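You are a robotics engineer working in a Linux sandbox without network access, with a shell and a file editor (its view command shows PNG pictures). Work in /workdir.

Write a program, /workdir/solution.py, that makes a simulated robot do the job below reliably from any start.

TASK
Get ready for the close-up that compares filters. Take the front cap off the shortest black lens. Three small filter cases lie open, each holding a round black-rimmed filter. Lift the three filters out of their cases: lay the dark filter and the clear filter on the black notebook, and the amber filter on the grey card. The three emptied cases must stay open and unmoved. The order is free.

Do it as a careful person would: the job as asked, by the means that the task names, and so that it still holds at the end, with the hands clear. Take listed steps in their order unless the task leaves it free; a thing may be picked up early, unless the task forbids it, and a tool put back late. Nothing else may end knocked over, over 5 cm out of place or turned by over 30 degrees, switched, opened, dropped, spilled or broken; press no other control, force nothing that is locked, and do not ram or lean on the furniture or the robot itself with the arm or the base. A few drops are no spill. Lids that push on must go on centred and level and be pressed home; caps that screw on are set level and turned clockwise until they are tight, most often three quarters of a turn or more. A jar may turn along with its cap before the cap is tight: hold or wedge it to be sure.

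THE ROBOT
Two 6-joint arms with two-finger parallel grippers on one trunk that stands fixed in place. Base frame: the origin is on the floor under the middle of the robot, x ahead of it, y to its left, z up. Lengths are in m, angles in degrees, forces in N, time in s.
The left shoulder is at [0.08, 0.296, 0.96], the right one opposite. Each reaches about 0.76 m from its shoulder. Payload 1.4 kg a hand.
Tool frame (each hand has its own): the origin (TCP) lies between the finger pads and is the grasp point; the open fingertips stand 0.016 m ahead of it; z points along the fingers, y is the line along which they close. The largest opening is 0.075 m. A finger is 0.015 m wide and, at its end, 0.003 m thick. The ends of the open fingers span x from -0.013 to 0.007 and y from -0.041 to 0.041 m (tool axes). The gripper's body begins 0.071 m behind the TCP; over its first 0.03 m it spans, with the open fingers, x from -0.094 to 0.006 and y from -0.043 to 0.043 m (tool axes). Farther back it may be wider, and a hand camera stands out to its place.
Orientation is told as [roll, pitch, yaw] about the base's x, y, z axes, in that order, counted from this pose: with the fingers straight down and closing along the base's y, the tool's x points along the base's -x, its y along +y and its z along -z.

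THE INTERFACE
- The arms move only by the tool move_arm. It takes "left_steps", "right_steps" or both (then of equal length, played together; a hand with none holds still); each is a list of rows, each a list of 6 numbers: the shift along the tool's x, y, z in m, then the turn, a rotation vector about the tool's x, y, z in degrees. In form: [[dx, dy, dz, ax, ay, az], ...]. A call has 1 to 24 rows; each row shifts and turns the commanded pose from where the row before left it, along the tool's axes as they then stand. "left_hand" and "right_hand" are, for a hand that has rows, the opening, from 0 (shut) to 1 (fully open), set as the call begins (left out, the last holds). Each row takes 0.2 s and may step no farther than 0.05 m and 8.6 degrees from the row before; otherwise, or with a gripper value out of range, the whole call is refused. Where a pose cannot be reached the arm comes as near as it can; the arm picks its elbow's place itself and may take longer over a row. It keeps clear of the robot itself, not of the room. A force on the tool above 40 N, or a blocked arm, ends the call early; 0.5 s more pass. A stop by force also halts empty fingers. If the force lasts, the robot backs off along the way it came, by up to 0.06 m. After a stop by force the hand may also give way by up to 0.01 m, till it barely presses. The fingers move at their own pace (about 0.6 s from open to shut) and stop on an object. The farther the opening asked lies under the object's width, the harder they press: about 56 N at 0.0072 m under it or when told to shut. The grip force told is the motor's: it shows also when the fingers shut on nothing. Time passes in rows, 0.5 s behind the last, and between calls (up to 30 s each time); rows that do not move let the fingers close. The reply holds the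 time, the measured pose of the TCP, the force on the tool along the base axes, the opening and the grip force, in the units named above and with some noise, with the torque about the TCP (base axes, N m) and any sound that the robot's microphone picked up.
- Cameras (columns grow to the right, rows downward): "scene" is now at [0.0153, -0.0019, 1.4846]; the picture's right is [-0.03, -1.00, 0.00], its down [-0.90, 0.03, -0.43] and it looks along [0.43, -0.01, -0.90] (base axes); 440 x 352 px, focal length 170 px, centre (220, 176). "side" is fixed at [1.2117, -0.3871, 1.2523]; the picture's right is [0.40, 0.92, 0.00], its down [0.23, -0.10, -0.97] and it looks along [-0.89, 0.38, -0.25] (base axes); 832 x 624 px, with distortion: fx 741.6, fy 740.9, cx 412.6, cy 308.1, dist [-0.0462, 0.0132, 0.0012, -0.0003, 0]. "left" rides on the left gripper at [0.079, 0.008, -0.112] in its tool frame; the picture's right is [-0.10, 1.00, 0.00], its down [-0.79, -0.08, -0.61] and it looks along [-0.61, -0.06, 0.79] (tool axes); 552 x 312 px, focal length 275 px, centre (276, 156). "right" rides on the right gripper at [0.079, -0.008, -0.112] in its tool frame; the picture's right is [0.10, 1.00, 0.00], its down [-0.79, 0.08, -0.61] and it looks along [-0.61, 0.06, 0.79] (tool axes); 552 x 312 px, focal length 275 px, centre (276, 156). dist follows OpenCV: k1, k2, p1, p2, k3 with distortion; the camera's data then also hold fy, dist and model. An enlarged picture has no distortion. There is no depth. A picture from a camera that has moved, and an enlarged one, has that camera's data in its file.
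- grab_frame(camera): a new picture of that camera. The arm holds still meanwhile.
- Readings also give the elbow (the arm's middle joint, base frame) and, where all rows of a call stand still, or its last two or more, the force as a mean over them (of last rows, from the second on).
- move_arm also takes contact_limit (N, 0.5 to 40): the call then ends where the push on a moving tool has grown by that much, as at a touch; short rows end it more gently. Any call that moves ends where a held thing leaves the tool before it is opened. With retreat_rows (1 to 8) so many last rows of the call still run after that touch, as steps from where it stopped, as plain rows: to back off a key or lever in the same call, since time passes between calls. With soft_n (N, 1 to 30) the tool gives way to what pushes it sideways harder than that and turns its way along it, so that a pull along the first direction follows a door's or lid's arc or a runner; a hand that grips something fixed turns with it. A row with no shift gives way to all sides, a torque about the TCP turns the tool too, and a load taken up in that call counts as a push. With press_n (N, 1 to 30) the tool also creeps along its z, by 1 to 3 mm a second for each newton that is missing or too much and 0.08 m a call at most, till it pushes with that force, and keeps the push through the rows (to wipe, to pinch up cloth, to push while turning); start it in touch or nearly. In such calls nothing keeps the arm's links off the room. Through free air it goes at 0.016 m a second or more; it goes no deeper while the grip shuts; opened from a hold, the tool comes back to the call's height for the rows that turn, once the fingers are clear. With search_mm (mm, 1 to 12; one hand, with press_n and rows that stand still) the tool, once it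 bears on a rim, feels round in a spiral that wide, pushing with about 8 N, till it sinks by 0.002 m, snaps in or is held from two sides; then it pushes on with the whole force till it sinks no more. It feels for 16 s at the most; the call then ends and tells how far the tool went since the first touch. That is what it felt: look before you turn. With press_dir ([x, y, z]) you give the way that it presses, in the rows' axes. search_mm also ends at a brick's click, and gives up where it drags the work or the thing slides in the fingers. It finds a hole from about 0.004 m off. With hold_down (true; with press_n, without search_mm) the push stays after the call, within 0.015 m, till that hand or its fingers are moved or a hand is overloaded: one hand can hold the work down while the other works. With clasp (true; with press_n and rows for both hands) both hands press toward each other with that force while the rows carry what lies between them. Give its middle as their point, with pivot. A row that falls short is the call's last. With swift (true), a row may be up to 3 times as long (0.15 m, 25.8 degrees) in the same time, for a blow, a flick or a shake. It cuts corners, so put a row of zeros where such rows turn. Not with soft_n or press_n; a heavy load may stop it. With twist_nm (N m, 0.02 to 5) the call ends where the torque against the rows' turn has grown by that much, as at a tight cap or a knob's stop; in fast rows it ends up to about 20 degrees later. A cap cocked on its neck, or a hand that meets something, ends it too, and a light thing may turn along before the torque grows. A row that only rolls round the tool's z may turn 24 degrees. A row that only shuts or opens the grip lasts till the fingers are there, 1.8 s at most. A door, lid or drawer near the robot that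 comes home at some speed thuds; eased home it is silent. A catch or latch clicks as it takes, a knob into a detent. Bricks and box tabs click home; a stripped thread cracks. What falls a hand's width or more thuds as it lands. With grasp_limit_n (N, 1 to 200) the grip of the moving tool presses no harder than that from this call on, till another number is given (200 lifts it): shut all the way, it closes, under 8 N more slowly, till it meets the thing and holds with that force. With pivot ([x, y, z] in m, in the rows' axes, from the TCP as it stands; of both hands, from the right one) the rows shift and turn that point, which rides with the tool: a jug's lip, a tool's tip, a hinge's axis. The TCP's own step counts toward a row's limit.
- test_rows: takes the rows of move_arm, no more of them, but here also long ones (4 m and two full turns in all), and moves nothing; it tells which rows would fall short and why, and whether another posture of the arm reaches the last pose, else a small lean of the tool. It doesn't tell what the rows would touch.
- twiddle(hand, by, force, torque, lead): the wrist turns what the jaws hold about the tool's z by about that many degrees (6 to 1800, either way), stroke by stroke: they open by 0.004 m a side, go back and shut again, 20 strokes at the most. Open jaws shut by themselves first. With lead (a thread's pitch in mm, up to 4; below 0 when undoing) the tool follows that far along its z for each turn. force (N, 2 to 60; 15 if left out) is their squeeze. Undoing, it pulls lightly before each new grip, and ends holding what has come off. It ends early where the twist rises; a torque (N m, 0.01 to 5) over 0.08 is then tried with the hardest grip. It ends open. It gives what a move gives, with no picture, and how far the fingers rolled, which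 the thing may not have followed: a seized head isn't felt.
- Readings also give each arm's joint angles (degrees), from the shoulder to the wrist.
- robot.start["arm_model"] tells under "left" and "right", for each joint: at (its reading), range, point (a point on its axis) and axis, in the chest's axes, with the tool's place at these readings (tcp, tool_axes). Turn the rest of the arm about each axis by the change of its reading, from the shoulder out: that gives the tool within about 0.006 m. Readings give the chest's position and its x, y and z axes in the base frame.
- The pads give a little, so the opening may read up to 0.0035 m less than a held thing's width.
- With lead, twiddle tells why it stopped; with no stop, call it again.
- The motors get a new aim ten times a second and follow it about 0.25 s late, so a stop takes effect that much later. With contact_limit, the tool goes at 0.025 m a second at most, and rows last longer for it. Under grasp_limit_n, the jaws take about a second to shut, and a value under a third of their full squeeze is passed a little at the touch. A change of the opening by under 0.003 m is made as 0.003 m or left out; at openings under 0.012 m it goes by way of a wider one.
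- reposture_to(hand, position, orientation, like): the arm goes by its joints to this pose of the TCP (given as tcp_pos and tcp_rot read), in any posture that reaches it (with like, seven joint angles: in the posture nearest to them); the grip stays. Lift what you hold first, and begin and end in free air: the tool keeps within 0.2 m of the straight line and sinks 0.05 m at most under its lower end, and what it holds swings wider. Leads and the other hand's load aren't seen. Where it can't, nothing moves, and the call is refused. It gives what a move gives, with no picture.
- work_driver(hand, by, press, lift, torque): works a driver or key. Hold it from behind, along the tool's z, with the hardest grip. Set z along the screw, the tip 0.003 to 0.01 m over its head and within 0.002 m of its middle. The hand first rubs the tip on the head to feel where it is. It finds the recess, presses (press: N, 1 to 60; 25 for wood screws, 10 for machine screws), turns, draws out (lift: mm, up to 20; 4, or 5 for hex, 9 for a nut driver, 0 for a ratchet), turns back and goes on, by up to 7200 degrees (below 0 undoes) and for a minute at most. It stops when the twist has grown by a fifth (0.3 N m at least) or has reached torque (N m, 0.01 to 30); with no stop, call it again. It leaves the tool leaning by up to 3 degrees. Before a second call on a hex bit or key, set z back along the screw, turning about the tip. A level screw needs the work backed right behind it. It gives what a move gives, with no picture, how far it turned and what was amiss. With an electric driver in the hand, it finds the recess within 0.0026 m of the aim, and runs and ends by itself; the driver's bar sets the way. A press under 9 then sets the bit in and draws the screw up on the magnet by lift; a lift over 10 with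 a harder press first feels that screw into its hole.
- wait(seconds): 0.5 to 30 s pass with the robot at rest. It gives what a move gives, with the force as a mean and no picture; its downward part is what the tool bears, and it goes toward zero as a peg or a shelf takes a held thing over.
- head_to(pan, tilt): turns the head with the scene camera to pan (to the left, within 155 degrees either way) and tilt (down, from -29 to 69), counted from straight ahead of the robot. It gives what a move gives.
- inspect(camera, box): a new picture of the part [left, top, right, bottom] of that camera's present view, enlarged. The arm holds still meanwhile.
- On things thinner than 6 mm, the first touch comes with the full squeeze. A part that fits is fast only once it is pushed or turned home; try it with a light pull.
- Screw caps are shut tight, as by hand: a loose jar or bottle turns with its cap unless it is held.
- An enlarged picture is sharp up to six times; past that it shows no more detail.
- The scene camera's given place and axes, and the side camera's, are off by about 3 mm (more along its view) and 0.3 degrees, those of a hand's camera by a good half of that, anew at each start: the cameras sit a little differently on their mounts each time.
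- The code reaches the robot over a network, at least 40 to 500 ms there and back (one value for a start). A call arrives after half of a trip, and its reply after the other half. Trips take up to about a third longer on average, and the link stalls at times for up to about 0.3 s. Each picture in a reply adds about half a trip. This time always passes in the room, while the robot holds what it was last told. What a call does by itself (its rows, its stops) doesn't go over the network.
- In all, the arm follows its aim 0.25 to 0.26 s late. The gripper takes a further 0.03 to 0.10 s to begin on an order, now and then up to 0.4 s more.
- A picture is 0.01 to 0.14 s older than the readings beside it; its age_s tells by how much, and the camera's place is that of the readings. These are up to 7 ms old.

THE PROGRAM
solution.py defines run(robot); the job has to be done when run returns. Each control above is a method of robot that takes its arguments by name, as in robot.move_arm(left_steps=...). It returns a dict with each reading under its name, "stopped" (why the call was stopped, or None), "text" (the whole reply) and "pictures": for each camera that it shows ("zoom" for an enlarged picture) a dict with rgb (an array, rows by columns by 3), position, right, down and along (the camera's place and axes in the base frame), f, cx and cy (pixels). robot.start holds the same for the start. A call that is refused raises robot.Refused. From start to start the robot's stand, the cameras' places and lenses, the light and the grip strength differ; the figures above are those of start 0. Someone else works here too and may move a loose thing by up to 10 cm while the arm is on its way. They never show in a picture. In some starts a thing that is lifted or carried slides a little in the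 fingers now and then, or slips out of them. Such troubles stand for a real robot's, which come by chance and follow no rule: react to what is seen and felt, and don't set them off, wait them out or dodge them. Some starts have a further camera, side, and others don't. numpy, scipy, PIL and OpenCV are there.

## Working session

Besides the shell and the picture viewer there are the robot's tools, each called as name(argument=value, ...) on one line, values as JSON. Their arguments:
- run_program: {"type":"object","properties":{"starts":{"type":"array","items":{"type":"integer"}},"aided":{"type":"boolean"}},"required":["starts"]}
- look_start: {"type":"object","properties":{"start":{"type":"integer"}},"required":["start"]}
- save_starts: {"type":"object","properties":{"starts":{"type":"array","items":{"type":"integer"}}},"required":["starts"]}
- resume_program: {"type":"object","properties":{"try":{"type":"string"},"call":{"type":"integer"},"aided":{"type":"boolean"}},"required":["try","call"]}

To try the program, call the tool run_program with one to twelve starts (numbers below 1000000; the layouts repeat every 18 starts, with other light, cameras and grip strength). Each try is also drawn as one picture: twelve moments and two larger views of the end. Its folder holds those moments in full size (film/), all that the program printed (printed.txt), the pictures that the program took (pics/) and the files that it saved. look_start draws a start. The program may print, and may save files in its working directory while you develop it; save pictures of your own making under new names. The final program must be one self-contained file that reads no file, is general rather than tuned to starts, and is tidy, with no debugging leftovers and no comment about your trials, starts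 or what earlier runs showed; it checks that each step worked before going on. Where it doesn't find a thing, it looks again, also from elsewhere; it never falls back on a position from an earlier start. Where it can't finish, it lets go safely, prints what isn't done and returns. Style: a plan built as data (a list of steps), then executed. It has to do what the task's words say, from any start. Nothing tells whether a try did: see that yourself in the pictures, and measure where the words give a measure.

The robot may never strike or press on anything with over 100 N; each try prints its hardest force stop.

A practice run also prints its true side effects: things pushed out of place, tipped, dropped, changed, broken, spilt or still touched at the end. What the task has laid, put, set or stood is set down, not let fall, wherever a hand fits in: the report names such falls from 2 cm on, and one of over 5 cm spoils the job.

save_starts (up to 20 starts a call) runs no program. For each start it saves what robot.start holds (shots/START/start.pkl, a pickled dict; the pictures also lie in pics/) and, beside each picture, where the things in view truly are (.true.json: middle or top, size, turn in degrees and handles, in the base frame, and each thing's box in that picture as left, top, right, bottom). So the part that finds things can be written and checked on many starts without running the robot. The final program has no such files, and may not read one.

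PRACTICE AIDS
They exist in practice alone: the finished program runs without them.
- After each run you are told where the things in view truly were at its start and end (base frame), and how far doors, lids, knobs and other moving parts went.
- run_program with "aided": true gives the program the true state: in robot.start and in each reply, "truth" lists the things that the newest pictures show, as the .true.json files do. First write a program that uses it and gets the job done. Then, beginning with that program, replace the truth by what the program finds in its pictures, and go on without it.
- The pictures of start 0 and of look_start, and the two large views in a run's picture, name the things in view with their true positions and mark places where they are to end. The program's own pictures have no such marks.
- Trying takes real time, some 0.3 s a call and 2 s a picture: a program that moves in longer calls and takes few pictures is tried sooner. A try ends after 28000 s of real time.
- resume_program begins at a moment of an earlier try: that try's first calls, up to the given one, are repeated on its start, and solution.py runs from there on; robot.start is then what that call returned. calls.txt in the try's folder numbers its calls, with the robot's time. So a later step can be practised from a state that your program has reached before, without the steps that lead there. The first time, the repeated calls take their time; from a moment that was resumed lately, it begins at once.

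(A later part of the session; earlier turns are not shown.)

```bash
cd /workdir; wc -l solution.py dev/p1.py dev/p2.py dev/p3.py dev/perch_tail.py; cat dev/p1.py
```

```text
  1466 solution.py
   586 dev/p1.py
   240 dev/p2.py
   596 dev/p3.py
    29 dev/perch_tail.py
  2917 total
"""Uncap the short lens and lay the three filters out on the notebook and the grey card.

The head camera maps the table. A hand then fits the thing's outline in its own camera, steers
by that fit until its fingertips straddle the rim, carries the thing low and sets it down by
touch. A new map checks every step, and whatever is not in its place is fetched again.
"""
import itertools
from contextlib import suppress
from dataclasses import dataclass, field, replace
from typing import Callable

import cv2
import numpy as np

MM = 1e-3
DEG = np.pi / 180
UP = np.array([0.0, 0.0, 1.0])
LEVEL = np.eye(3)


# ---------------------------------------------------------------------------- geometry

def turn(vector):
    return cv2.Rodrigues(np.array(vector, float))[0]


def turn_vector(matrix):
    return cv2.Rodrigues(matrix)[0].ravel()


def tilt_of(rot):
    """The smallest rotation that takes the vertical to the z axis of rot."""
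    axis = np.cross(UP, rot[:, 2])
    return turn(axis / np.sinc(np.arctan2(np.linalg.norm(axis), rot[2, 2]) / np.pi))


def hand_rot(yaw, lean):
    """Tool axes with the fingers leaning forward from straight down, heading along yaw."""
    return turn(UP * yaw) @ turn([0, -lean, 0]) @ np.diag([-1.0, 1.0, -1.0])


def apart(a, b):
    return float(np.linalg.norm((np.asarray(a) - b)[:2]))


def lathe(*rings):
    """Corners of a convex turned solid from its (radius, height) pairs in mm."""
    a = np.linspace(0, 2 * np.pi, 48, endpoint=False)
    return MM * np.vstack([np.c_[r * np.cos(a), r * np.sin(a), np.full(len(a), z)] for r, z in rings])


def block(xs, ys, zs):
    """Corners of a box from its limits in mm."""
    return MM * np.array(list(itertools.product(xs, ys, zs)), float)


def hull_of(pixels):
    """Corner order, side lengths and outward normals of the convex hull of picture points."""
    order = cv2.convexHull(pixels.astype(np.float32), returnPoints=False)[:, 0]
    sides = np.roll(pixels[order], -1, 0) - pixels[order]
    lengths = np.linalg.norm(sides, axis=1) + 1e-9
    return order, lengths, np.c_[sides[:, 1], -sides[:, 0]] / lengths[:, None]


def depth_in(pixels, corners):
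    """How far each picture point lies inside the hull of the corners (negative outside)."""
    order, _, normals = hull_of(corners)
    return ((corners[order] * normals).sum(1) - pixels @ normals.T).min(1)


# ---------------------------------------------------------------------------- shapes

@dataclass(eq=False)
class Shape:
    """Convex solids standing on z = 0, with what it takes to grip them and to find them in a picture."""
    solids: list
    ledge: float = 0.0           # height at which a thing laid on it, or a fingertip beside its disc, rests
    opening: float = 0.0         # how wide the fingers go round its disc
    usable: Callable = None      # which points of its silhouette are sharp
    window: np.ndarray = None    # the edge of its glass
    glossy: float = -1.0         # below this height it may be lighter than its ground
    flanks: float = 0.0          # further weight of the edges that stand upright in the picture
    depth_doubt: float = np.inf  # fits that are so much nearer or farther than expected are shunned
    least_support: float = 0.56  # a poorer fit does not count as seeing it

    @property
    def top(self):
        return max(solid[:, 2].max() for solid in self.solids)


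DISC_RADIUS, DISC_HEIGHT = 30.2 * MM, 7.3 * MM
LENS_RADIUS = 38 * MM
CASE_PAD = (75.6 * MM, 67.6 * MM)
CASE_FLOOR = np.array([0.95, 1.12, 1.85])
CASE_LABEL = block((43, 116), (-33, 10), (2, 8))

OPEN_CASE = Shape([block((-39, 118), (-36, 36), (0, 11))], 6.3 * MM)
CASED_FILTER = Shape([block((-37.8, 37.8), (-33.8, 33.8), (1.85, 3)), lathe((34.4, 3), (34.4, 5.9)),
                      lathe((30.2, 5), (30.2, 10.3))], 5.9 * MM, 64 * MM,
                     lambda rim: rim[:, 2] > 2.5 * MM, lathe((26.7, 7.5)))
CAPPED_LENS = Shape([lathe((33.5, 0), (33.5, 14)), lathe((31, 14), (36.6, 23), (36.6, 44)),
                     lathe((36.9, 44.5), (36.9, 53.6)), lathe((35.2, 53), (35.2, 58), (34.3, 59.8)),
                     lathe((32.4, 59), (32.4, 63)), lathe((30, 63), (30, 66.9), (27.5, 69))], 63 * MM, 63 * MM,
                    least_support=0.35)
BARREL = Shape(CAPPED_LENS.solids[:-1], usable=lambda rim: rim[:, 2] < 56 * MM, least_support=0.35)
LOOSE_FILTER = Shape([lathe((29, 0), (30.2, 2), (30.2, 7.3))], 1.5 * MM, 70 * MM,
                     window=lathe((26.7, 4.5)), glossy=3 * MM)
LOOSE_CAP = Shape([lathe((28.5, 0), (30, 2), (30, 5.9), (27.5, 8))], 1.5 * MM, 70 * MM)
PERCHED_CAP = Shape([lathe((30, 2), (30, 5.9), (27.5, 8))], 2.8 * MM, 64.5 * MM,
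                    glossy=2.5 * MM, flanks=3, depth_doubt=7 * MM, least_support=0.5)
BOARDS = {"notebook": Shape([block((-105, 105), (-75, 75), (0, 13))], 13 * MM),
          "grey card": Shape([block((-65, 65), (-50, 50), (0, 2))], 2 * MM)}

DARK, CLEAR, AMBER, CAP = "dark filter", "clear filter", "amber filter", "front cap"
FILTERS = (DARK, CLEAR, AMBER)

# The hand in its tool frame. TIP lies midway between the lowest corners of the leaning fingers.
TIP = np.array([4.5, 0, 15.4]) * MM
FULL_OPENING = 75 * MM
FINGER_END = MM * np.array([[4.5, 0, 15.4], [-6.4, 0, 15.5], [-29.3, 0, -10.4], [4.5, 0, -10.4],
                            [4.5, 2.76, 15.4], [4.5, 7.38, -10.4]]) - TIP
FINGER_ROOT = np.vstack([FINGER_END[[2, 3, 5]], block((-64, 5), (0, 14), (-40,)) - TIP,
                         block((-64, 5), (0, 28), (-70, -58)) - TIP])
HAND_BODY = block((-100, 6), (-60, 60), (-105, -62)) - TIP
HAND_CAMERA = MM * np.array([[x, y, z] for x, z in ((82, -136), (100, -125), (90, -107), (72, -119))
                             for y in (-20, 20)]) - TIP


def both_fingers(part, opening):
    return [(part + [0, opening / 2, 0]) * [1, side, 1] for side in (1, -1)]


HAND_POINTS = np.array([a + share * (b - a)
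                        for solid in both_fingers(FINGER_ROOT, LOOSE_FILTER.opening) + [HAND_BODY, HAND_CAMERA]
                        for a, b in itertools.combinations(solid, 2) for share in np.linspace(0, 1, 5)])


@dataclass(eq=False)
class Thing:
    """A shape at a pose: pos is the middle of its foot."""
    shape: Shape
    pos: np.ndarray
    rot: np.ndarray = field(default_factory=lambda: LEVEL)

    @property
    def solids(self):
        return [solid @ self.rot.T + self.pos for solid in self.shape.solids]

    @property
    def corners(self):
        return np.vstack(self.solids)

    @property
    def face(self):
        return self.pos + self.rot[:, 2] * self.shape.top

    @property
    def top(self):
        return self.corners[:, 2].max()

    def inside(self, points):
        """How far points lie within the footprint, seen from above (negative outside)."""
        return depth_in(np.atleast_2d(points)[:, :2], self.corners[:, :2])


# ---------------------------------------------------------------------------- pictures

class View:
    """A picture with its pinhole camera."""

    def __init__(self, rgb, eye, axes, f, centre):
        self.rgb, self.eye, self.axes, self.f, self.centre = rgb, eye, axes, f, centre
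        self.size = np.array(rgb.shape[1::-1])

    @classmethod
    def of(cls, picture):
        return cls(np.asarray(picture["rgb"], np.float32), np.array(picture["position"], float),
                   np.array([picture["right"], picture["down"], picture["along"]], float),
                   float(picture["f"]), np.array([picture["cx"], picture["cy"]], float) - 0.5)

    def project(self, points):
        local = (points - self.eye) @ self.axes.T
        return self.centre + self.f * local[..., :2] / np.maximum(local[..., 2:], 5 * MM)

    def scale(self, point):
        """Pixels a metre at that point."""
        return self.f / max((point - self.eye) @ self.axes[2], 5 * MM)

    def margin(self, pixels):
        return np.minimum(pixels, self.size - 1 - pixels).min(-1)

    def box_round(self, points):
        """The part of the picture that holds the points, or None if they are out of view."""
        pixels = self.project(points)
        low, high = np.maximum(pixels.min(0), 0), np.minimum(pixels.max(0), self.size)
        return [int(v) for v in (*low, *high)] if (high - low).min() > 12 else None

    def edge_image(self, point, on_black=False):
        """Brightness in which black things stand out from their ground, without thin glints."""
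        width = int(round(MM * self.scale(point))) | 1
        red, _, blue = cv2.split(self.rgb)
        image = np.log(self.rgb.sum(2) + 20) if on_black else np.sqrt(np.maximum(red - 0.3 * blue, 0) + 5)
        return cv2.morphologyEx(image, cv2.MORPH_OPEN, np.ones((width, width), np.uint8))


def sample(image, pixels):
    pixels = np.asarray(pixels, np.float32)
    flat = pixels.reshape(len(pixels), -1, 2)
    values = cv2.remap(image, flat[..., 0], flat[..., 1], cv2.INTER_LINEAR, borderMode=cv2.BORDER_REPLICATE)
    return values.reshape(pixels.shape[:-1] + image.shape[2:])


def slopes(image, blur):
    smooth = cv2.GaussianBlur(image, (0, 0), blur)
    return np.dstack([cv2.Sobel(smooth, cv2.CV_32F, *order) for order in ((1, 0), (0, 1))])


def paint(image, pixels, value):
    cv2.fillConvexPoly(image, cv2.convexHull(np.clip(pixels, -3e4, 3e4).astype(np.int32)), value)


class Outline:
    """Fits a dark shape to the edges in a picture, in which hidden solids cover parts of it.

    Its silhouette is darker than what lies beyond; edges of glass and gloss may go either way.
    """

    def __init__(self, view, image, shape, near, hidden=()):
        self.view, self.shape = view, shape
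        self.hidden = [view.project(solid) for solid in hidden]
        scale = view.scale(near)
        self.image = cv2.GaussianBlur(image, (0, 0), max(0.7, 0.25 * MM * scale))
        self.fine, self.coarse = (slopes(image, max(blur * MM * scale, 1.0)) for blur in (0.4, 1.0))
        self.faint = np.percentile(np.linalg.norm(self.fine, axis=2), 70) + 1e-6
        self.coarse /= np.linalg.norm(self.coarse, axis=2, keepdims=True) + 0.4 * np.percentile(abs(self.coarse), 98)
        for other in self.hidden:
            paint(self.coarse, other, (0, 0))

    def points(self, rot, pos, spacing=1.5 * MM, occluded=True):
        """Points on visible edges in the shape's frame, their normals in the picture, and which go either way."""
        view, shape, scale = self.view, self.shape, self.view.scale(pos)
        flat = [view.project(solid @ rot.T + pos) for solid in shape.solids]
        parts = [(solid, flat[:k] + flat[k + 1:]) for k, solid in enumerate(shape.solids)]
        found = []
        for part, others in parts + [(shape.window, [])] * (shape.window is not None):
            order, lengths, outward = hull_of(view.project(part @ rot.T + pos))
            lengths = lengths * (1 + shape.flanks * outward[:, 0] ** 2)
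            ends = np.cumsum(lengths)
            along = np.linspace(0, ends[-1], min(int(ends[-1] / (spacing * scale)), 600) + 3)[1:-1]
            side = np.searchsorted(ends, along)
            share = ((ends[side] - along) / lengths[side])[:, None]
            rim = share * part[order[side]] + (1 - share) * part[np.roll(order, -1)[side]]
            pixels = view.project(rim @ rot.T + pos)
            keep = view.margin(pixels) > 3
            for other in others:
                keep &= depth_in(pixels, other) < 0
            for other in self.hidden if occluded else ():
                keep &= depth_in(pixels, other) < -1.5 * MM * scale
            if shape.usable:
                keep &= shape.usable(rim)
            found.append((rim[keep], outward[side][keep], (part is shape.window) | (rim[keep, 2] < shape.glossy)))
        return [np.concatenate(column) for column in zip(*found)]

    def slide(self, rot, pos, reach):
        """The position within reach, across the view, at which the shape meets the most edge."""
        view, scale = self.view, self.view.scale(pos)
        points, normals, either = self.points(rot, pos, 3 * MM, occluded=False)
        if len(points) < 10:
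            return pos
        steps = np.arange(-reach, reach + MM / 2, MM)
        shifts = np.array(list(itertools.product(steps, steps)))
        met = (sample(self.coarse, view.project(points @ rot.T + pos) + shifts[:, None] * scale) * normals).sum(2)
        return pos + shifts[np.argmax(np.where(either, abs(met), met).sum(1))] @ view.axes[:2]

    def support(self, rot, pos):
        """The share of the shape's edges that lie along edges of the picture."""
        points, normals, either = self.points(rot, pos)
        if len(points) < 20:
            return 0.0
        slope = sample(self.fine, self.view.project(points @ rot.T + pos))
        strength = np.linalg.norm(slope, axis=1) + 1e-9
        along = (slope * normals).sum(1) / strength
        return float(np.mean(along ** 8 * (either | (along > 0)) * strength / (strength + self.faint)))

    def edges(self, pixels, normals, either, reach):
        """Distance along each normal to the best step in brightness, and that step's strength."""
        steps = np.arange(-np.ceil(reach) - 1, np.ceil(reach) + 1.1, 0.5)
        profile = sample(self.image, pixels[:, None] + steps[:, None] * normals[:, None])
        slope, steps = profile[:, 2:] - profile[:, :-2], steps[1:-1]
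        slope[either] = abs(slope[either])
        best = np.argmax((slope * np.exp(-0.5 * (steps / reach) ** 2))[:, 1:-1], 1) + 1
        before, peak, after = (slope[np.arange(len(best)), best + k] for k in (-1, 0, 1))
        fine = np.clip(0.5 * (before - after) / np.minimum(before - 2 * peak + after, -1e-6), -1, 1)
        return steps[best] + 0.5 * fine, np.where((peak >= before) & (peak >= after), np.maximum(peak, 0), 0)

    def fit(self, rot, pos, spread, reaches, start=np.zeros(6)):
        """Refine a pose whose shift and turn are uncertain by spread, beginning with those of start.

        Returns rot, pos and their support.
        """
        view, scale, spread = self.view, self.view.scale(pos), np.asarray(spread, float)
        moved = np.array(start)
        for reach in reaches:
            now_rot, now_pos = turn(moved[3:]) @ rot, pos + moved[:3]
            points, normals, either = self.points(now_rot, now_pos)
            if len(points) < 20:
                return rot, pos, 0.0
            arms = points @ now_rot.T
            pixels = view.project(arms + now_pos)
            offsets, strength = self.edges(pixels, normals, either, max(reach * MM * scale, 2.0))
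            weights = np.clip(strength / (0.6 * np.percentile(strength, 75) + 1e-6), 0, 1) ** 2
            shift = np.stack([((view.project(arms + now_pos + 1e-5 * axis) - pixels) * normals).sum(1)
                              for axis in np.eye(3)], 1) / 1e-5
            jacobian = np.c_[shift, np.cross(arms, shift)]
            noise, step = max(reach * MM * scale / 3, 0.5), np.zeros(6)
            for _ in range(5):
                miss = (offsets - jacobian @ step) / noise
                trust = weights / (1 + miss ** 2) / (2 * noise) ** 2
                step = np.linalg.solve(jacobian.T @ (jacobian * trust[:, None]) + np.diag(spread ** -2),
                                       jacobian.T @ (trust * offsets) - moved / spread ** 2)
            moved += step
        rot, pos = turn(moved[3:]) @ rot, pos + moved[:3]
        return rot, pos, self.support(rot, pos)

    def search(self, rot, pos, spread, reach):
        """The best fit within reach. Shadows and glass draw edges side by side, so it begins at several poses."""
        ray = (pos - self.view.eye) / np.linalg.norm(pos - self.view.eye)

        def best_of(starts, reaches):
            return max((self.fit(rot, pos, spread, reaches, start) for start in starts), key=merit)

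        def merit(fit):
            return fit[2] - 0.1 * ((fit[1] - pos) @ ray / self.shape.depth_doubt) ** 2

        tilts = [np.zeros(3)]
        if spread[3] > 5 * DEG:
            tilts += [turn(UP * way * DEG)[0] * spread[3] * (1 + way % 60 / 30) for way in range(0, 360, 30)]
        starts = [np.r_[self.slide(turn(tilt) @ rot, pos + ray * depth, reach) - pos, tilt]
                  for tilt in tilts for depth in (0, -10 * MM, 10 * MM)]
        best = best_of(starts, (4, 3, 2, 1.5, 1, 1))
        nudges = np.vstack([2 * MM * self.view.axes[:2], 6 * MM * ray])
        starts = [np.r_[best[1] - pos + nudge, turn_vector(best[0] @ rot.T)] for nudge in (*nudges, *-nudges)]
        return max(best, best_of(starts, (2.5, 2, 1.5, 1, 1)), key=merit)


def against_wood(rgb):
    """The picture's colours relative to the table's wood, which undoes exposure and colour cast."""
    small = rgb[::3, ::3].reshape(-1, 3)
    wood = (small[:, 0] > 1.35 * small[:, 2]) & (small[:, 0] > 70)
    if wood.sum() < 50:
        return rgb / np.float32([200, 165, 95])
    lit = small[wood][:, 0] >= np.percentile(small[wood][:, 0], 30)
    return rgb / np.median(small[wood][lit], 0)


def lightness(relative):
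    return relative[..., :2].mean(-1)


def greyness(relative):
    """About 0 on wood, lit or shaded, and about 0.75 on white, grey or black."""
    return np.log((relative[..., 2] + 0.03) / (relative[..., 0] + 0.03))


def is_wood(relative):
    return (greyness(relative) < 0.36) & (lightness(relative) > 0.2)


def disc_kinds(face, ground):
    """Which discs may show this colour when they lie on a ground of that colour."""
    if lightness(face) < min(0.25, 0.55 * lightness(ground)):
        return DARK, CAP
    return (AMBER,) if greyness(face) < greyness(ground) - 0.33 else (CLEAR,)


# ---------------------------------------------------------------------------- the table's map

def band(distance, low, high):
    """Weights that average over the region where the distance lies between low and high."""
    region = (distance > low) & (distance < high)
    return region / max(region.sum(), 1)


class TableMap(View):
    """Pictures from one viewpoint, redrawn as the table seen from above at 1 mm a pixel.

    Unless its extent is given, the table is the wood and what that encloses. The rest is not known.
    """

    NEAR, FAR, HALF_WIDTH = 0.30, 0.78, 0.63
    COARSE = 3

    def __init__(self, views, height, hidden=(), extent=None):
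        self.height = height
        eye = views[0].eye
        rows, columns = round((self.FAR - self.NEAR) / MM), round(2 * self.HALF_WIDTH / MM)
        super().__init__(np.ones((rows, columns, 3), np.float32), eye,
                         np.array([[0, -1.0, 0], [-1.0, 0, 0], [0, 0, -1.0]]), (eye[2] - height) / MM,
                         np.array([self.HALF_WIDTH - eye[1], self.FAR - eye[0]]) / MM)
        self.ground = self.point(np.stack(np.meshgrid(np.arange(columns), np.arange(rows)), -1))
        best = np.zeros((rows, columns))
        for view in views:
            seen = np.ones(view.rgb.shape[:2], np.float32)
            for outline in hidden:
                paint(seen, outline, 0)
            pixels = view.project(self.ground)
            margin = view.margin(pixels) * (sample(seen, pixels) > 0.99)
            better = margin > best
            self.rgb[better] = sample(against_wood(view.rgb), pixels)[better]
            best[better] = margin[better]
        self.smooth = cv2.GaussianBlur(self.rgb, (0, 0), 1.0)
        self.wood = is_wood(self.smooth)
        if extent is None:
            _, regions = cv2.connectedComponents(np.pad(np.uint8(~self.wood | (best <= 0)), 1, constant_values=1))
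            extent = (regions != regions[0, 0])[1:-1, 1:-1]
        self.known = extent & (best > 0)

    def align(self, view):
        """The view with its camera turned until its wood agrees best with this map's."""
        known = self.known[::6, ::6]
        points, signs = self.ground[::6, ::6][known], np.where(self.wood[::6, ::6][known], 0.0, 1.0)
        other = cv2.GaussianBlur(np.float32(~is_wood(against_wood(view.rgb))), (0, 0), 2.0)

        def turned(swing):
            return View(view.rgb, view.eye, view.axes @ turn(swing), view.f, view.centre)

        def agreement(swing):
            pixels = turned(swing).project(points)
            seen = view.margin(pixels) > 0
            return np.corrcoef(sample(other, pixels[seen]), signs[seen])[0, 1]

        best = np.zeros(3)
        for step in np.array([3, 1, 0.3]) * DEG:
            best = max(best + step * np.array(list(itertools.product(range(-2, 3), repeat=3))), key=agreement)
        dbg("  align", best / DEG, round(agreement(best), 2))  #DBG
        return turned(best)

    def point(self, pixels, above=0.0):
        """The point at that height over the table which shows at these pixels."""
        rays = np.concatenate([(pixels - self.centre) / self.f, np.ones(np.shape(pixels)[:-1] + (1,))], -1)
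        return self.eye + rays @ self.axes * (self.eye[2] - self.height - above)

    def evidence(self, mask, ignore=()):
        """A mask at coarse scale: +1 where it holds, -1 where not, 0 where nothing can be told."""
        signed = np.where(mask, 1, -1).astype(np.float32) * self.known
        for solid in ignore:
            paint(signed, self.project(solid), 0)
        return cv2.resize(signed, None, fx=1 / self.COARSE, fy=1 / self.COARSE, interpolation=cv2.INTER_AREA)

    def match(self, shape, layers, yaws, radius, count):
        """Best poses of a pattern. layers(x, y) pairs evidence with weights in the shape's frame."""
        above = shape.top / 2
        steps = np.arange(-radius, radius + MM, self.COARSE * MM)
        steps = (steps - steps.mean()) * (self.eye[2] - self.height - above) / (self.eye[2] - self.height)
        x, y = np.meshgrid(-steps, -steps, indexing="ij")
        scores = []
        for yaw in yaws:
            parts = layers(x * np.cos(yaw) + y * np.sin(yaw), y * np.cos(yaw) - x * np.sin(yaw))
            scores.append(sum(cv2.filter2D(evidence, -1, np.float32(weights), borderType=cv2.BORDER_CONSTANT)
                              for evidence, weights in parts))
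        best, which = np.max(scores, 0), np.argmax(scores, 0)
        found = []
        for _ in range(count):
            row, column = np.unravel_index(np.argmax(best), best.shape)
            pos = self.point((np.array([column, row]) + 0.5) * self.COARSE - 0.5, above) - above * UP
            found.append((float(best[row, column]), Thing(shape, pos, turn(UP * yaws[which[row, column]]))))
            cv2.circle(best, (int(column), int(row)), 60 // self.COARSE, -1, -1)
        return found

    def refine(self, thing, reach=0.0):
        """The thing moved on the table to where its outline fits best, and how well it fits."""
        outline = Outline(self, self.rgb[..., 0] - 0.15 * self.rgb[..., 2], Shape(thing.shape.solids), thing.pos)
        pos = outline.slide(thing.rot, thing.pos, reach) if reach else thing.pos
        rot, pos, support = outline.fit(thing.rot, pos, [4 * MM] * 2 + [1e-5] * 3 + [4 * DEG], (3, 3, 2))
        dbg('  refine', round(support, 2))  #DBG
        return Thing(thing.shape, pos, rot), support

    def find_board(self, name, ignore):
        shape, light = BOARDS[name], lightness(self.smooth)
        shade = light < 0.5 if name == "notebook" else (light > 0.22) & (light < 1.05)
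        inside, other = self.evidence(~self.wood & shade), self.evidence(~self.wood, ignore)
        half = shape.solids[0].max(0)

        def layers(x, y):
            out = np.maximum(abs(x) - half[0], abs(y) - half[1])
            return [(inside, 0.3 * band(out, -1, 0)),
                    (other, 0.3 * band(out, -10 * MM, 0) - 0.4 * band(out, 0, 10 * MM))]

        (score, board), = self.match(shape, layers, np.arange(-88, 92, 4) * DEG, 0.15, 1)
        dbg("  board", name, round(score, 2))  #DBG
        return board if score > 0.55 else None

    def find_cases(self):
        light = lightness(self.smooth)
        black = self.evidence(~self.wood & (light < 0.36))
        white = self.evidence(~self.wood & (light > 0.42))
        low, high = CASE_LABEL.min(0), CASE_LABEL.max(0)

        def layers(x, y):
            out = np.maximum(abs(x) - CASE_PAD[0] / 2, abs(y) - CASE_PAD[1] / 2)
            pad = np.maximum(out, DISC_RADIUS - np.hypot(x, y))
            label = np.maximum(np.maximum(low[0] - x, x - high[0]), np.maximum(low[1] - y, y - high[1]))
            return [(black, 0.4 * band(pad, -1, 0) - 0.25 * band(out, 3 * MM, 11 * MM)),
                    (white, 0.25 * band(label, -1, 0) - 0.1 * band(label, 3 * MM, 11 * MM))]

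        cases = []
        for score, rough in self.match(CASED_FILTER, layers, np.arange(-180, 180, 6) * DEG, 0.135, len(FILTERS)):
            dbg("  case", round(score, 2))  #DBG
            if score > 0.5:
                fine, support = self.refine(rough)
                case = fine if support > 0.4 else rough
                cases.append(Thing(OPEN_CASE, case.pos, case.rot))
        return cases

    def find_lens(self, ignore):
        """The short lens; a taller one does not fit its silhouette."""
        black = self.evidence(~self.wood & (lightness(self.smooth) < 0.3), ignore)
        pixels = (np.argwhere(np.ones_like(black))[:, ::-1] + 0.5) * self.COARSE - 0.5
        best = 0.5, None
        for _, blob in self.match(CAPPED_LENS, lambda x, y: [(black, band(np.hypot(x, y), -1, LENS_RADIUS))],
                                  [0.0], 0.05, 3):
            lens = Thing(CAPPED_LENS, self.refine(blob, 25 * MM)[0].pos)
            depth = depth_in(pixels, self.project(lens.corners))
            score = black.ravel() @ (0.6 * band(depth, 0, np.inf) - 0.4 * band(depth, -12, -3))
            dbg("  lens", round(score, 2))  #DBG
            best = max(best, (score, lens), key=lambda pair: pair[0])
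        return best[1]

    def find_perched_cap(self, lens):
        """The cap lying on top of the lens, told by the white lettering in its middle, or None."""
        steps = np.arange(-55, 56) * MM
        offsets = np.stack(np.meshgrid(steps, steps, [0.0]), -1)[:, :, 0]
        foot = lens.pos + UP * BARREL.top
        light = lightness(sample(self.rgb, self.project(foot + UP * PERCHED_CAP.top + offsets)))
        ground = cv2.morphologyEx(light, cv2.MORPH_OPEN, np.ones((9, 9), np.uint8))
        letters = (light > ground + 0.2) & (cv2.dilate(ground, np.ones((5, 5), np.uint8)) < 0.3)
        density = cv2.GaussianBlur(np.float32(letters), (0, 0), 8) * (np.linalg.norm(offsets, axis=2) < 33 * MM)
        dbg("  letters", round(float(density.max()), 3))  #DBG
        if density.max() < 0.19:
            return None
        near = np.linalg.norm(offsets - offsets.reshape(-1, 3)[np.argmax(density)], axis=2) < 26 * MM
        return Thing(PERCHED_CAP, foot + np.median(offsets[near & letters], 0))

    def find_rims(self):
        """Pixels on which a black rim of a filter's size may be centred, each with its contrast, the plainest first."""
        light = cv2.GaussianBlur(np.log(lightness(self.rgb) + 0.02), (0, 0), 0.8)
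        light[~self.known] = np.nan
        pad, step = 45, 2
        padded = np.pad(light, pad, constant_values=np.nan)

        def at(radius, angle):
            row, column = pad + round(radius * np.sin(angle)), pad + round(radius * np.cos(angle))
            return padded[row:row + len(light):step, column:column + light.shape[1]:step]

        contrast = [np.mean([(at(35, a) + at(37, a) - at(28, a) - at(29, a)) / 2
                             for a in (sector + np.array([-7.5, 0, 7.5])) * DEG], 0)
                    for sector in np.arange(0, 360, 22.5)]
        score = np.float32(np.sort(np.nan_to_num(contrast), 0)[2:9].mean(0))
        rims = []
        while score.max() > 0.05 and len(rims) < 16:
            row, column = np.unravel_index(np.argmax(score), score.shape)
            rims.append((np.array([column, row], float) * step, score.max()))
            if score.max() > 0.2: dbg("  rim", round(float(score.max()), 2), self.point(rims[-1][0])[:2] / MM)  #DBG
            cv2.circle(score, (int(column), int(row)), 25 // step, -1, -1)
        return rims

    def shows_filter(self, disc):
        """Whether the outline of a filter fits near that pose, however it leans."""
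        outline = Outline(self, np.log(self.rgb.sum(2) + 0.13), LOOSE_FILTER, disc.pos)
        support = outline.search(disc.rot, disc.pos, [5 * MM] * 3 + [12 * DEG] * 2 + [1e-5], 10 * MM)[2]
        dbg("  faint", disc.pos / MM, round(support, 2))  #DBG
        return support > 0.62

    def colour(self, pixel, inner, outer):
        """The middling colour of an annulus round a pixel; its radii are in mm."""
        a = np.arange(0, 360, 7.5) * DEG
        ring = pixel + np.linspace(inner, outer, 8)[:, None, None] * np.c_[np.cos(a), np.sin(a)]
        return np.median(sample(self.rgb, ring).reshape(-1, 3), 0)

    def bare_spots(self):
        """Points of the table with room for a disc and the fingers, well away from its front edge."""
        room = cv2.distanceTransform(np.pad(np.uint8(self.wood & self.known), 1), cv2.DIST_L2, 5)[1:-1, 1:-1] * MM
        x = self.ground[..., 0]
        beyond = np.where(~self.known & (x < self.NEAR + 0.13), x, self.NEAR).max(0)
        front = np.percentile(beyond[abs(self.ground[0, :, 1]) < 0.4], 80)
        return self.ground[::10, ::10][((room > DISC_RADIUS + 18 * MM) & (x > front + 85 * MM))[::10, ::10]]
```

```bash
cd /workdir; cat dev/p2.py; cat dev/dbg.py; cat dev/perch_tail.py
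```

```text
# ---------------------------------------------------------------------------- the robot

TABLE_HEIGHT = 0.90
TRAVEL_HEIGHT = TABLE_HEIGHT + 0.10
GRIP_FORCE, CAP_FORCE, BARREL_FORCE = 6.0, 14.0, 35.0
# The straighter the elbow, the less exactly the hand follows its aim.
LEAST_BEND, STEADY_BEND = 30 * DEG, 42 * DEG
TOUCH_STEP = 2.5 * MM
DISC_GRIP = 2 * DISC_RADIUS - 8 * MM


class Trouble(Exception):
    """Something did not go as it should."""


class Rig:
    """The robot's controls, its latest readings and its arms."""

    def __init__(self, robot):
        self.robot, self.readings = robot, robot.start
        self.arms = [Arm(self, "left", 1), Arm(self, "right", -1)]

    def call(self, control, **arguments):
        try:
            reply = getattr(self.robot, control)(**arguments)
        except self.robot.Refused as refusal:
            raise Trouble(f"{control} was refused: {refusal}") from refusal
        if "left_tcp_pos" in reply:
            self.readings = reply
        LOG.append((control, arguments, reply, TAG[0]))  #DBG
        return reply

    def picture(self, camera):
        return View.of(self.call("grab_frame", camera=camera)["pictures"][camera])

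    def zoom(self, camera, box):
        return View.of(self.call("inspect", camera=camera, box=box)["pictures"]["zoom"])


class Chain:
    """The joints of one arm, to tell beforehand which poses it reaches and how it gives way."""

    STIFFNESS = np.array([80.0, 80.0, 80.0, 10.0, 10.0, 10.0])
    ELBOW = 2

    def __init__(self, model, chest):
        self.moving = moving = np.linalg.norm(model["axis"], axis=1) > 0.5
        self.angles, self.limits = (np.array(model[key])[moving] * DEG for key in ("at", "range"))
        self.points = np.array(model["point"])[moving] + chest
        self.axes = np.array([axis / np.linalg.norm(axis) for axis in np.array(model["axis"])[moving]])
        self.rot = turn(turn_vector(np.array(model["tool_axes"]).T))
        self.tip = np.array(model["tcp"]) + chest + self.rot @ TIP

    def forward(self, changes):
        rot, shift, axes, points = LEVEL, np.zeros(3), [], []
        for axis, point, change in zip(self.axes, self.points, changes):
            axes.append(rot @ axis)
            points.append(rot @ point + shift)
            rot = rot @ turn(axis * change)
            shift = points[-1] - rot @ point
        tip = rot @ self.tip + shift
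        return rot @ self.rot, tip, np.c_[np.cross(axes, tip - points), axes].T

    def reaches(self, rot, tip, margin=6 * DEG, bend=0.0):
        """Whether it reaches that pose with every joint clear of its limits and the elbow bent so far."""
        changes = np.zeros(len(self.angles))
        for _ in range(25):
            now_rot, now_tip, jacobian = self.forward(changes)
            error = np.r_[tip - now_tip, turn_vector(rot @ now_rot.T)]
            if np.linalg.norm(error) < 0.5 * MM:
                angles = self.angles + changes
                slack = np.minimum(angles - self.limits[:, 0], self.limits[:, 1] - angles)
                return slack.min() > margin and angles[self.ELBOW] > bend
            step = np.linalg.solve(jacobian.T @ jacobian + 1e-5 * np.eye(len(changes)), jacobian.T @ error)
            changes += step * min(1.0, 0.4 / abs(step).max())
        return False

    def leaned(self, rot, tip):
        """That pose, leaning further forward if the wrist cannot point down so steeply there."""
        rots = (rot @ turn([0, -more, 0]) for more in np.arange(0, 41, 4) * DEG)
        return next((each for each in rots if self.reaches(each, tip, 10 * DEG, LEAST_BEND)), rot), tip

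    def give(self, angles, force):
        """The shift and turn of the hand under a force on TIP, at these joint readings."""
        jacobian = self.forward(np.array(angles)[self.moving] * DEG - self.angles)[2]
        return np.split(jacobian @ (force @ jacobian[:3] / self.STIFFNESS), 2)


class Arm:
    """One arm. A pose is the tool's axes and the place of TIP, as the motors read them.

    The readings are some degrees and millimetres off. tilt and offset tell how the room showed
    in them when the hand camera last fitted something level.
    """

    def __init__(self, rig, side, sign):
        self.rig, self.side, self.sign = rig, side, sign
        self.chain = Chain(rig.robot.start["arm_model"][side], rig.robot.start["chest position"])
        self.aim = rot, tip = self.pose()
        view = View.of(rig.robot.start["pictures"][side])
        self.camera = View(view.rgb, (view.eye - tip) @ rot, view.axes @ rot, view.f, view.centre)
        self.mount_errors = []
        self.tilt, self.offset = LEVEL, np.zeros(3)

    def read(self, name):
        return self.rig.readings[f"{self.side}_{name}"]

    def pose(self):
        roll, pitch, yaw = np.array(self.read("tcp_rot")) * DEG
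        rot = turn(UP * yaw) @ turn([0, pitch, 0]) @ turn([roll, 0, 0]) @ hand_rot(0, 0)
        return rot, self.read("tcp_pos") + rot @ TIP

    @property
    def tip(self):
        return self.pose()[1]

    @property
    def width(self):
        return self.read("gripper_width")

    @property
    def eye(self):
        rot, tip = self.pose()
        return tip + rot @ self.camera.eye

    def holds_disc(self):
        return -5 * MM < self.width - 2 * DISC_RADIUS < 1.2 * MM and self.read("finger_force") > 1.5

    def play(self, rows, **options):
        """Send the rows. After a stop or a row out of reach the robot aims where the hand is."""
        for first in range(0, len(rows), 24):
            reply = self.rig.call("move_arm", **{f"{self.side}_steps": rows[first:first + 24]}, **options)
            if reply["stopped"] or "out of reach" in reply["text"]:
                short, self.aim = np.linalg.norm(self.tip - self.aim[1]), self.pose()
                dbg("SHORT", round(short / MM), reply["stopped"])  #DBG
                if reply["stopped"] or short > 25 * MM:
                    raise Trouble(f"the {self.side} arm stopped: {reply['stopped'] or 'out of reach'}")
                return

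    def move(self, *poses, pace=35 * MM):
        """Aim along straight legs, each eased in and out, at no more than pace a row."""
        rows = []
        for end_rot, end_tip in poses:
            start_rot, start_tip = rot, tip = self.aim
            swing = turn_vector(end_rot @ start_rot.T)
            length = max(np.linalg.norm(end_tip - start_tip) / pace, np.linalg.norm(swing) / (8 * DEG))
            count = 1 + int(np.pi / 2 * length)
            for share in (1 - np.cos(np.arange(1, count + 1) * np.pi / count)) / 2:
                next_rot, next_tip = turn(swing * share) @ start_rot, start_tip + share * (end_tip - start_tip)
                shift = next_tip - next_rot @ TIP - (tip - rot @ TIP)
                rows.append(np.r_[shift @ rot, turn_vector(rot.T @ next_rot) / DEG].tolist())
                rot, tip = next_rot, next_tip
            self.aim = end_rot, end_tip
        self.play(rows)

    def shift(self, by, pace=12 * MM):
        self.move((self.aim[0], self.aim[1] + by), pace=pace)

    def relax(self):
        """Aim where the hand is, so that it stops pressing and friction holds it."""
        self.move(self.pose())

    def push(self, rot, tip, force):
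        """Aim beyond a pose so that the hand, if it is held there, exerts just that force."""
        shift, swing = self.chain.give(self.read("joint angles"), force)
        self.move((turn(swing) @ rot, tip + shift), pace=5 * MM)

    def sink_to(self, rot, tip):
        """Come to a pose from above and from one side, so that friction and play act alike each time."""
        now_rot, now_tip = self.pose()
        rot, tip = rot @ now_rot.T @ self.aim[0], self.aim[1] + tip - now_tip
        aside = turn(rot @ [1.5 * DEG, 0, 1.5 * DEG]) @ rot, tip + 18 * MM * UP - 8 * MM * rot[:, 1]
        self.move(aside, (rot, tip + 14 * MM * UP), (rot, tip), pace=8 * MM)

    def touch_down(self, floor, normal, doubt):
        """Lower the hand until it stalls, and take the push off again.

        TIP is expected to stall at the floor point; it goes no further beyond that than doubt.
        """
        gaps = [(self.tip - floor) @ normal]
        while gaps[-1] > -doubt and len(gaps) < 35:
            self.shift(-normal * np.clip(gaps[-1] - 10 * MM, TOUCH_STEP, 40 * MM))
            gaps.append((self.tip - floor) @ normal)
            state(self, f"   down {gaps[-1] / MM:.1f}")  #DBG
            steps = 1 if max(gaps[-1], doubt) < 2 * MM else 2
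            if len(gaps) > steps + 1 and gaps[-1 - steps] - gaps[-1] < MM:
                self.shift(normal * steps * TOUCH_STEP)
                return

    def grip(self, opening, force=GRIP_FORCE):
        self.play([[0.0] * 6], **{f"{self.side}_hand": min(opening / FULL_OPENING, 1.0)}, grasp_limit_n=force)

    def let_go(self):
        """Open just enough to free what is held, and lift the fingers clear of it."""
        self.relax()
        if self.read("finger_force") > 1.5:
            self.grip(self.width + 8 * MM)
        self.shift(UP * 28 * MM)

    def rise(self):
        """Straight up to where the hand passes over everything."""
        rot, tip = self.pose()
        self.move(self.chain.leaned(rot, tip + UP * max(TRAVEL_HEIGHT - tip[2], 0)), pace=25 * MM)

    def park(self):
        """Beside the table and out of the head camera's view."""
        place = np.array([0.26, self.sign * 0.52, TRAVEL_HEIGHT + 0.01])
        for _ in range(3):
            if apart(self.tip, place) > 30 * MM:
                with suppress(Trouble):
                    self.rise()
                    self.move((hand_rot(self.sign * 45 * DEG, 20 * DEG), place))

    def own_solids(self):
        """The parts of the hand that its camera sees."""
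        rot, tip = self.pose()
        solids = both_fingers(FINGER_END, self.width) + both_fingers(FINGER_ROOT, self.width) + [HAND_BODY]
        return [solid @ rot.T + tip for solid in solids]

    def look_at(self, points):
        """An enlarged picture of the points and of the fingertips, which tell where the camera sits."""
        rot, tip = self.pose()
        ends = both_fingers(block((-8, 4), (0, 12), (-18, 6)), self.width)
        view = self.rig.zoom(self.side, self.camera.box_round(np.vstack([(points - tip) @ rot] + ends)))
        fingers = Outline(view, view.edge_image(tip),
                          Shape(both_fingers(FINGER_END, self.width), usable=lambda rim: rim[:, 2] > -16 * MM), tip)
        _, pos, support = fingers.fit(rot, fingers.slide(rot, tip, 5 * MM), [3 * MM] * 3 + [1e-5] * 3,
                                      (3, 2, 1.5, 1, 1))
        if support > 0.65:
            self.mount_errors.append((pos - tip) @ rot)
        dbg("   fingers", (pos - tip) @ rot / MM, round(support, 2))  #DBG
        return self.corrected(view)

    def corrected(self, view):
        """The view with the camera where the fingertips have shown it to sit."""
        if self.mount_errors:
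            view.eye = view.eye - self.pose()[0] @ np.median(self.mount_errors, 0)
        return view


import pickle  #DBG
LOG, TAG, SIGHTS = [], [""], []  #DBG
np.set_printoptions(suppress=True, precision=1, linewidth=200, floatmode="fixed")  #DBG
LINES = []  #DBG
def dbg(*a):  #DBG
    LINES.append(f"[{len(LOG)}] " + " ".join(str(x) for x in a))  #DBG
def dump():  #DBG
    pickle.dump(LOG, open("log.pkl", "wb"))  #DBG
    pickle.dump(SIGHTS, open("sights.pkl", "wb"))  #DBG
    open("dbg.txt", "w").write("\n".join(LINES) + "\n")  #DBG
def state(arm, tag):  #DBG
    r, t = arm.pose()  #DBG
    dbg(tag, "w", arm.width, arm.read("finger_force"), "tip", t / MM, "lag", (t - arm.aim[1]) / MM, "F", arm.read("ft_force"))  #DBG

def run(robot):
    """Practice only: leave the cap on the lens at several offsets and fetch it from there."""
    rig = Rig(robot); rng = np.random.default_rng(int(robot.start["right_tcp_pos"][0] * 1e4))
    real_lay = globals()["lay"]; offs = [rng.uniform(lo, hi) * MM * turn(UP * rng.uniform(0, 7))[0] for lo, hi in ((1, 4), (3, 6), (5, 9), (8, 14), (14, 22))]
    def fake_lay(table, hold, name, grip_height, places):
        if not offs:
            return real_lay(table, hold, name, grip_height, places)
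        arm = hold.arm; off = offs.pop(0); target = table.lens.pos + off
        for _ in range(3):
            z = TABLE_HEIGHT + 0.063 + 0.012 + grip_height + hold.offset[2]
            if arm.tip[2] < z: arm.shift(UP * (z - arm.tip[2] + 3 * MM), pace=8 * MM)
        if not arm.holds_disc(): raise Trouble("lost")
        for _ in range(2):
            arm.shift((target + hold.offset - arm.tip) * [1, 1, 0])
        print("GOT IT; leaving at", (off[:2] / MM).round(1), "height", round((arm.tip[2] - z) / MM + 12)); dbg("LEAVE", off / MM)
        arm.grip(FULL_OPENING); arm.shift(UP * 20 * MM)
    globals()["lay"] = fake_lay
    try:
        table = survey(rig, {})
        for _ in range(10):
            if is_done(table, PLAN[0]) or not is_in_view(table, PLAN[0]): break
            print("cap at", ((table.discs[CAP].pos - table.lens.pos)[:2] / MM).round(1))
            try: fetch(rig, table, PLAN[0])
            except Trouble as t: print(t); dbg("TROUBLE", t)
            table = survey(rig, table.last_seen)
        print("done", is_done(table, PLAN[0]))
    finally:
        dump()
```

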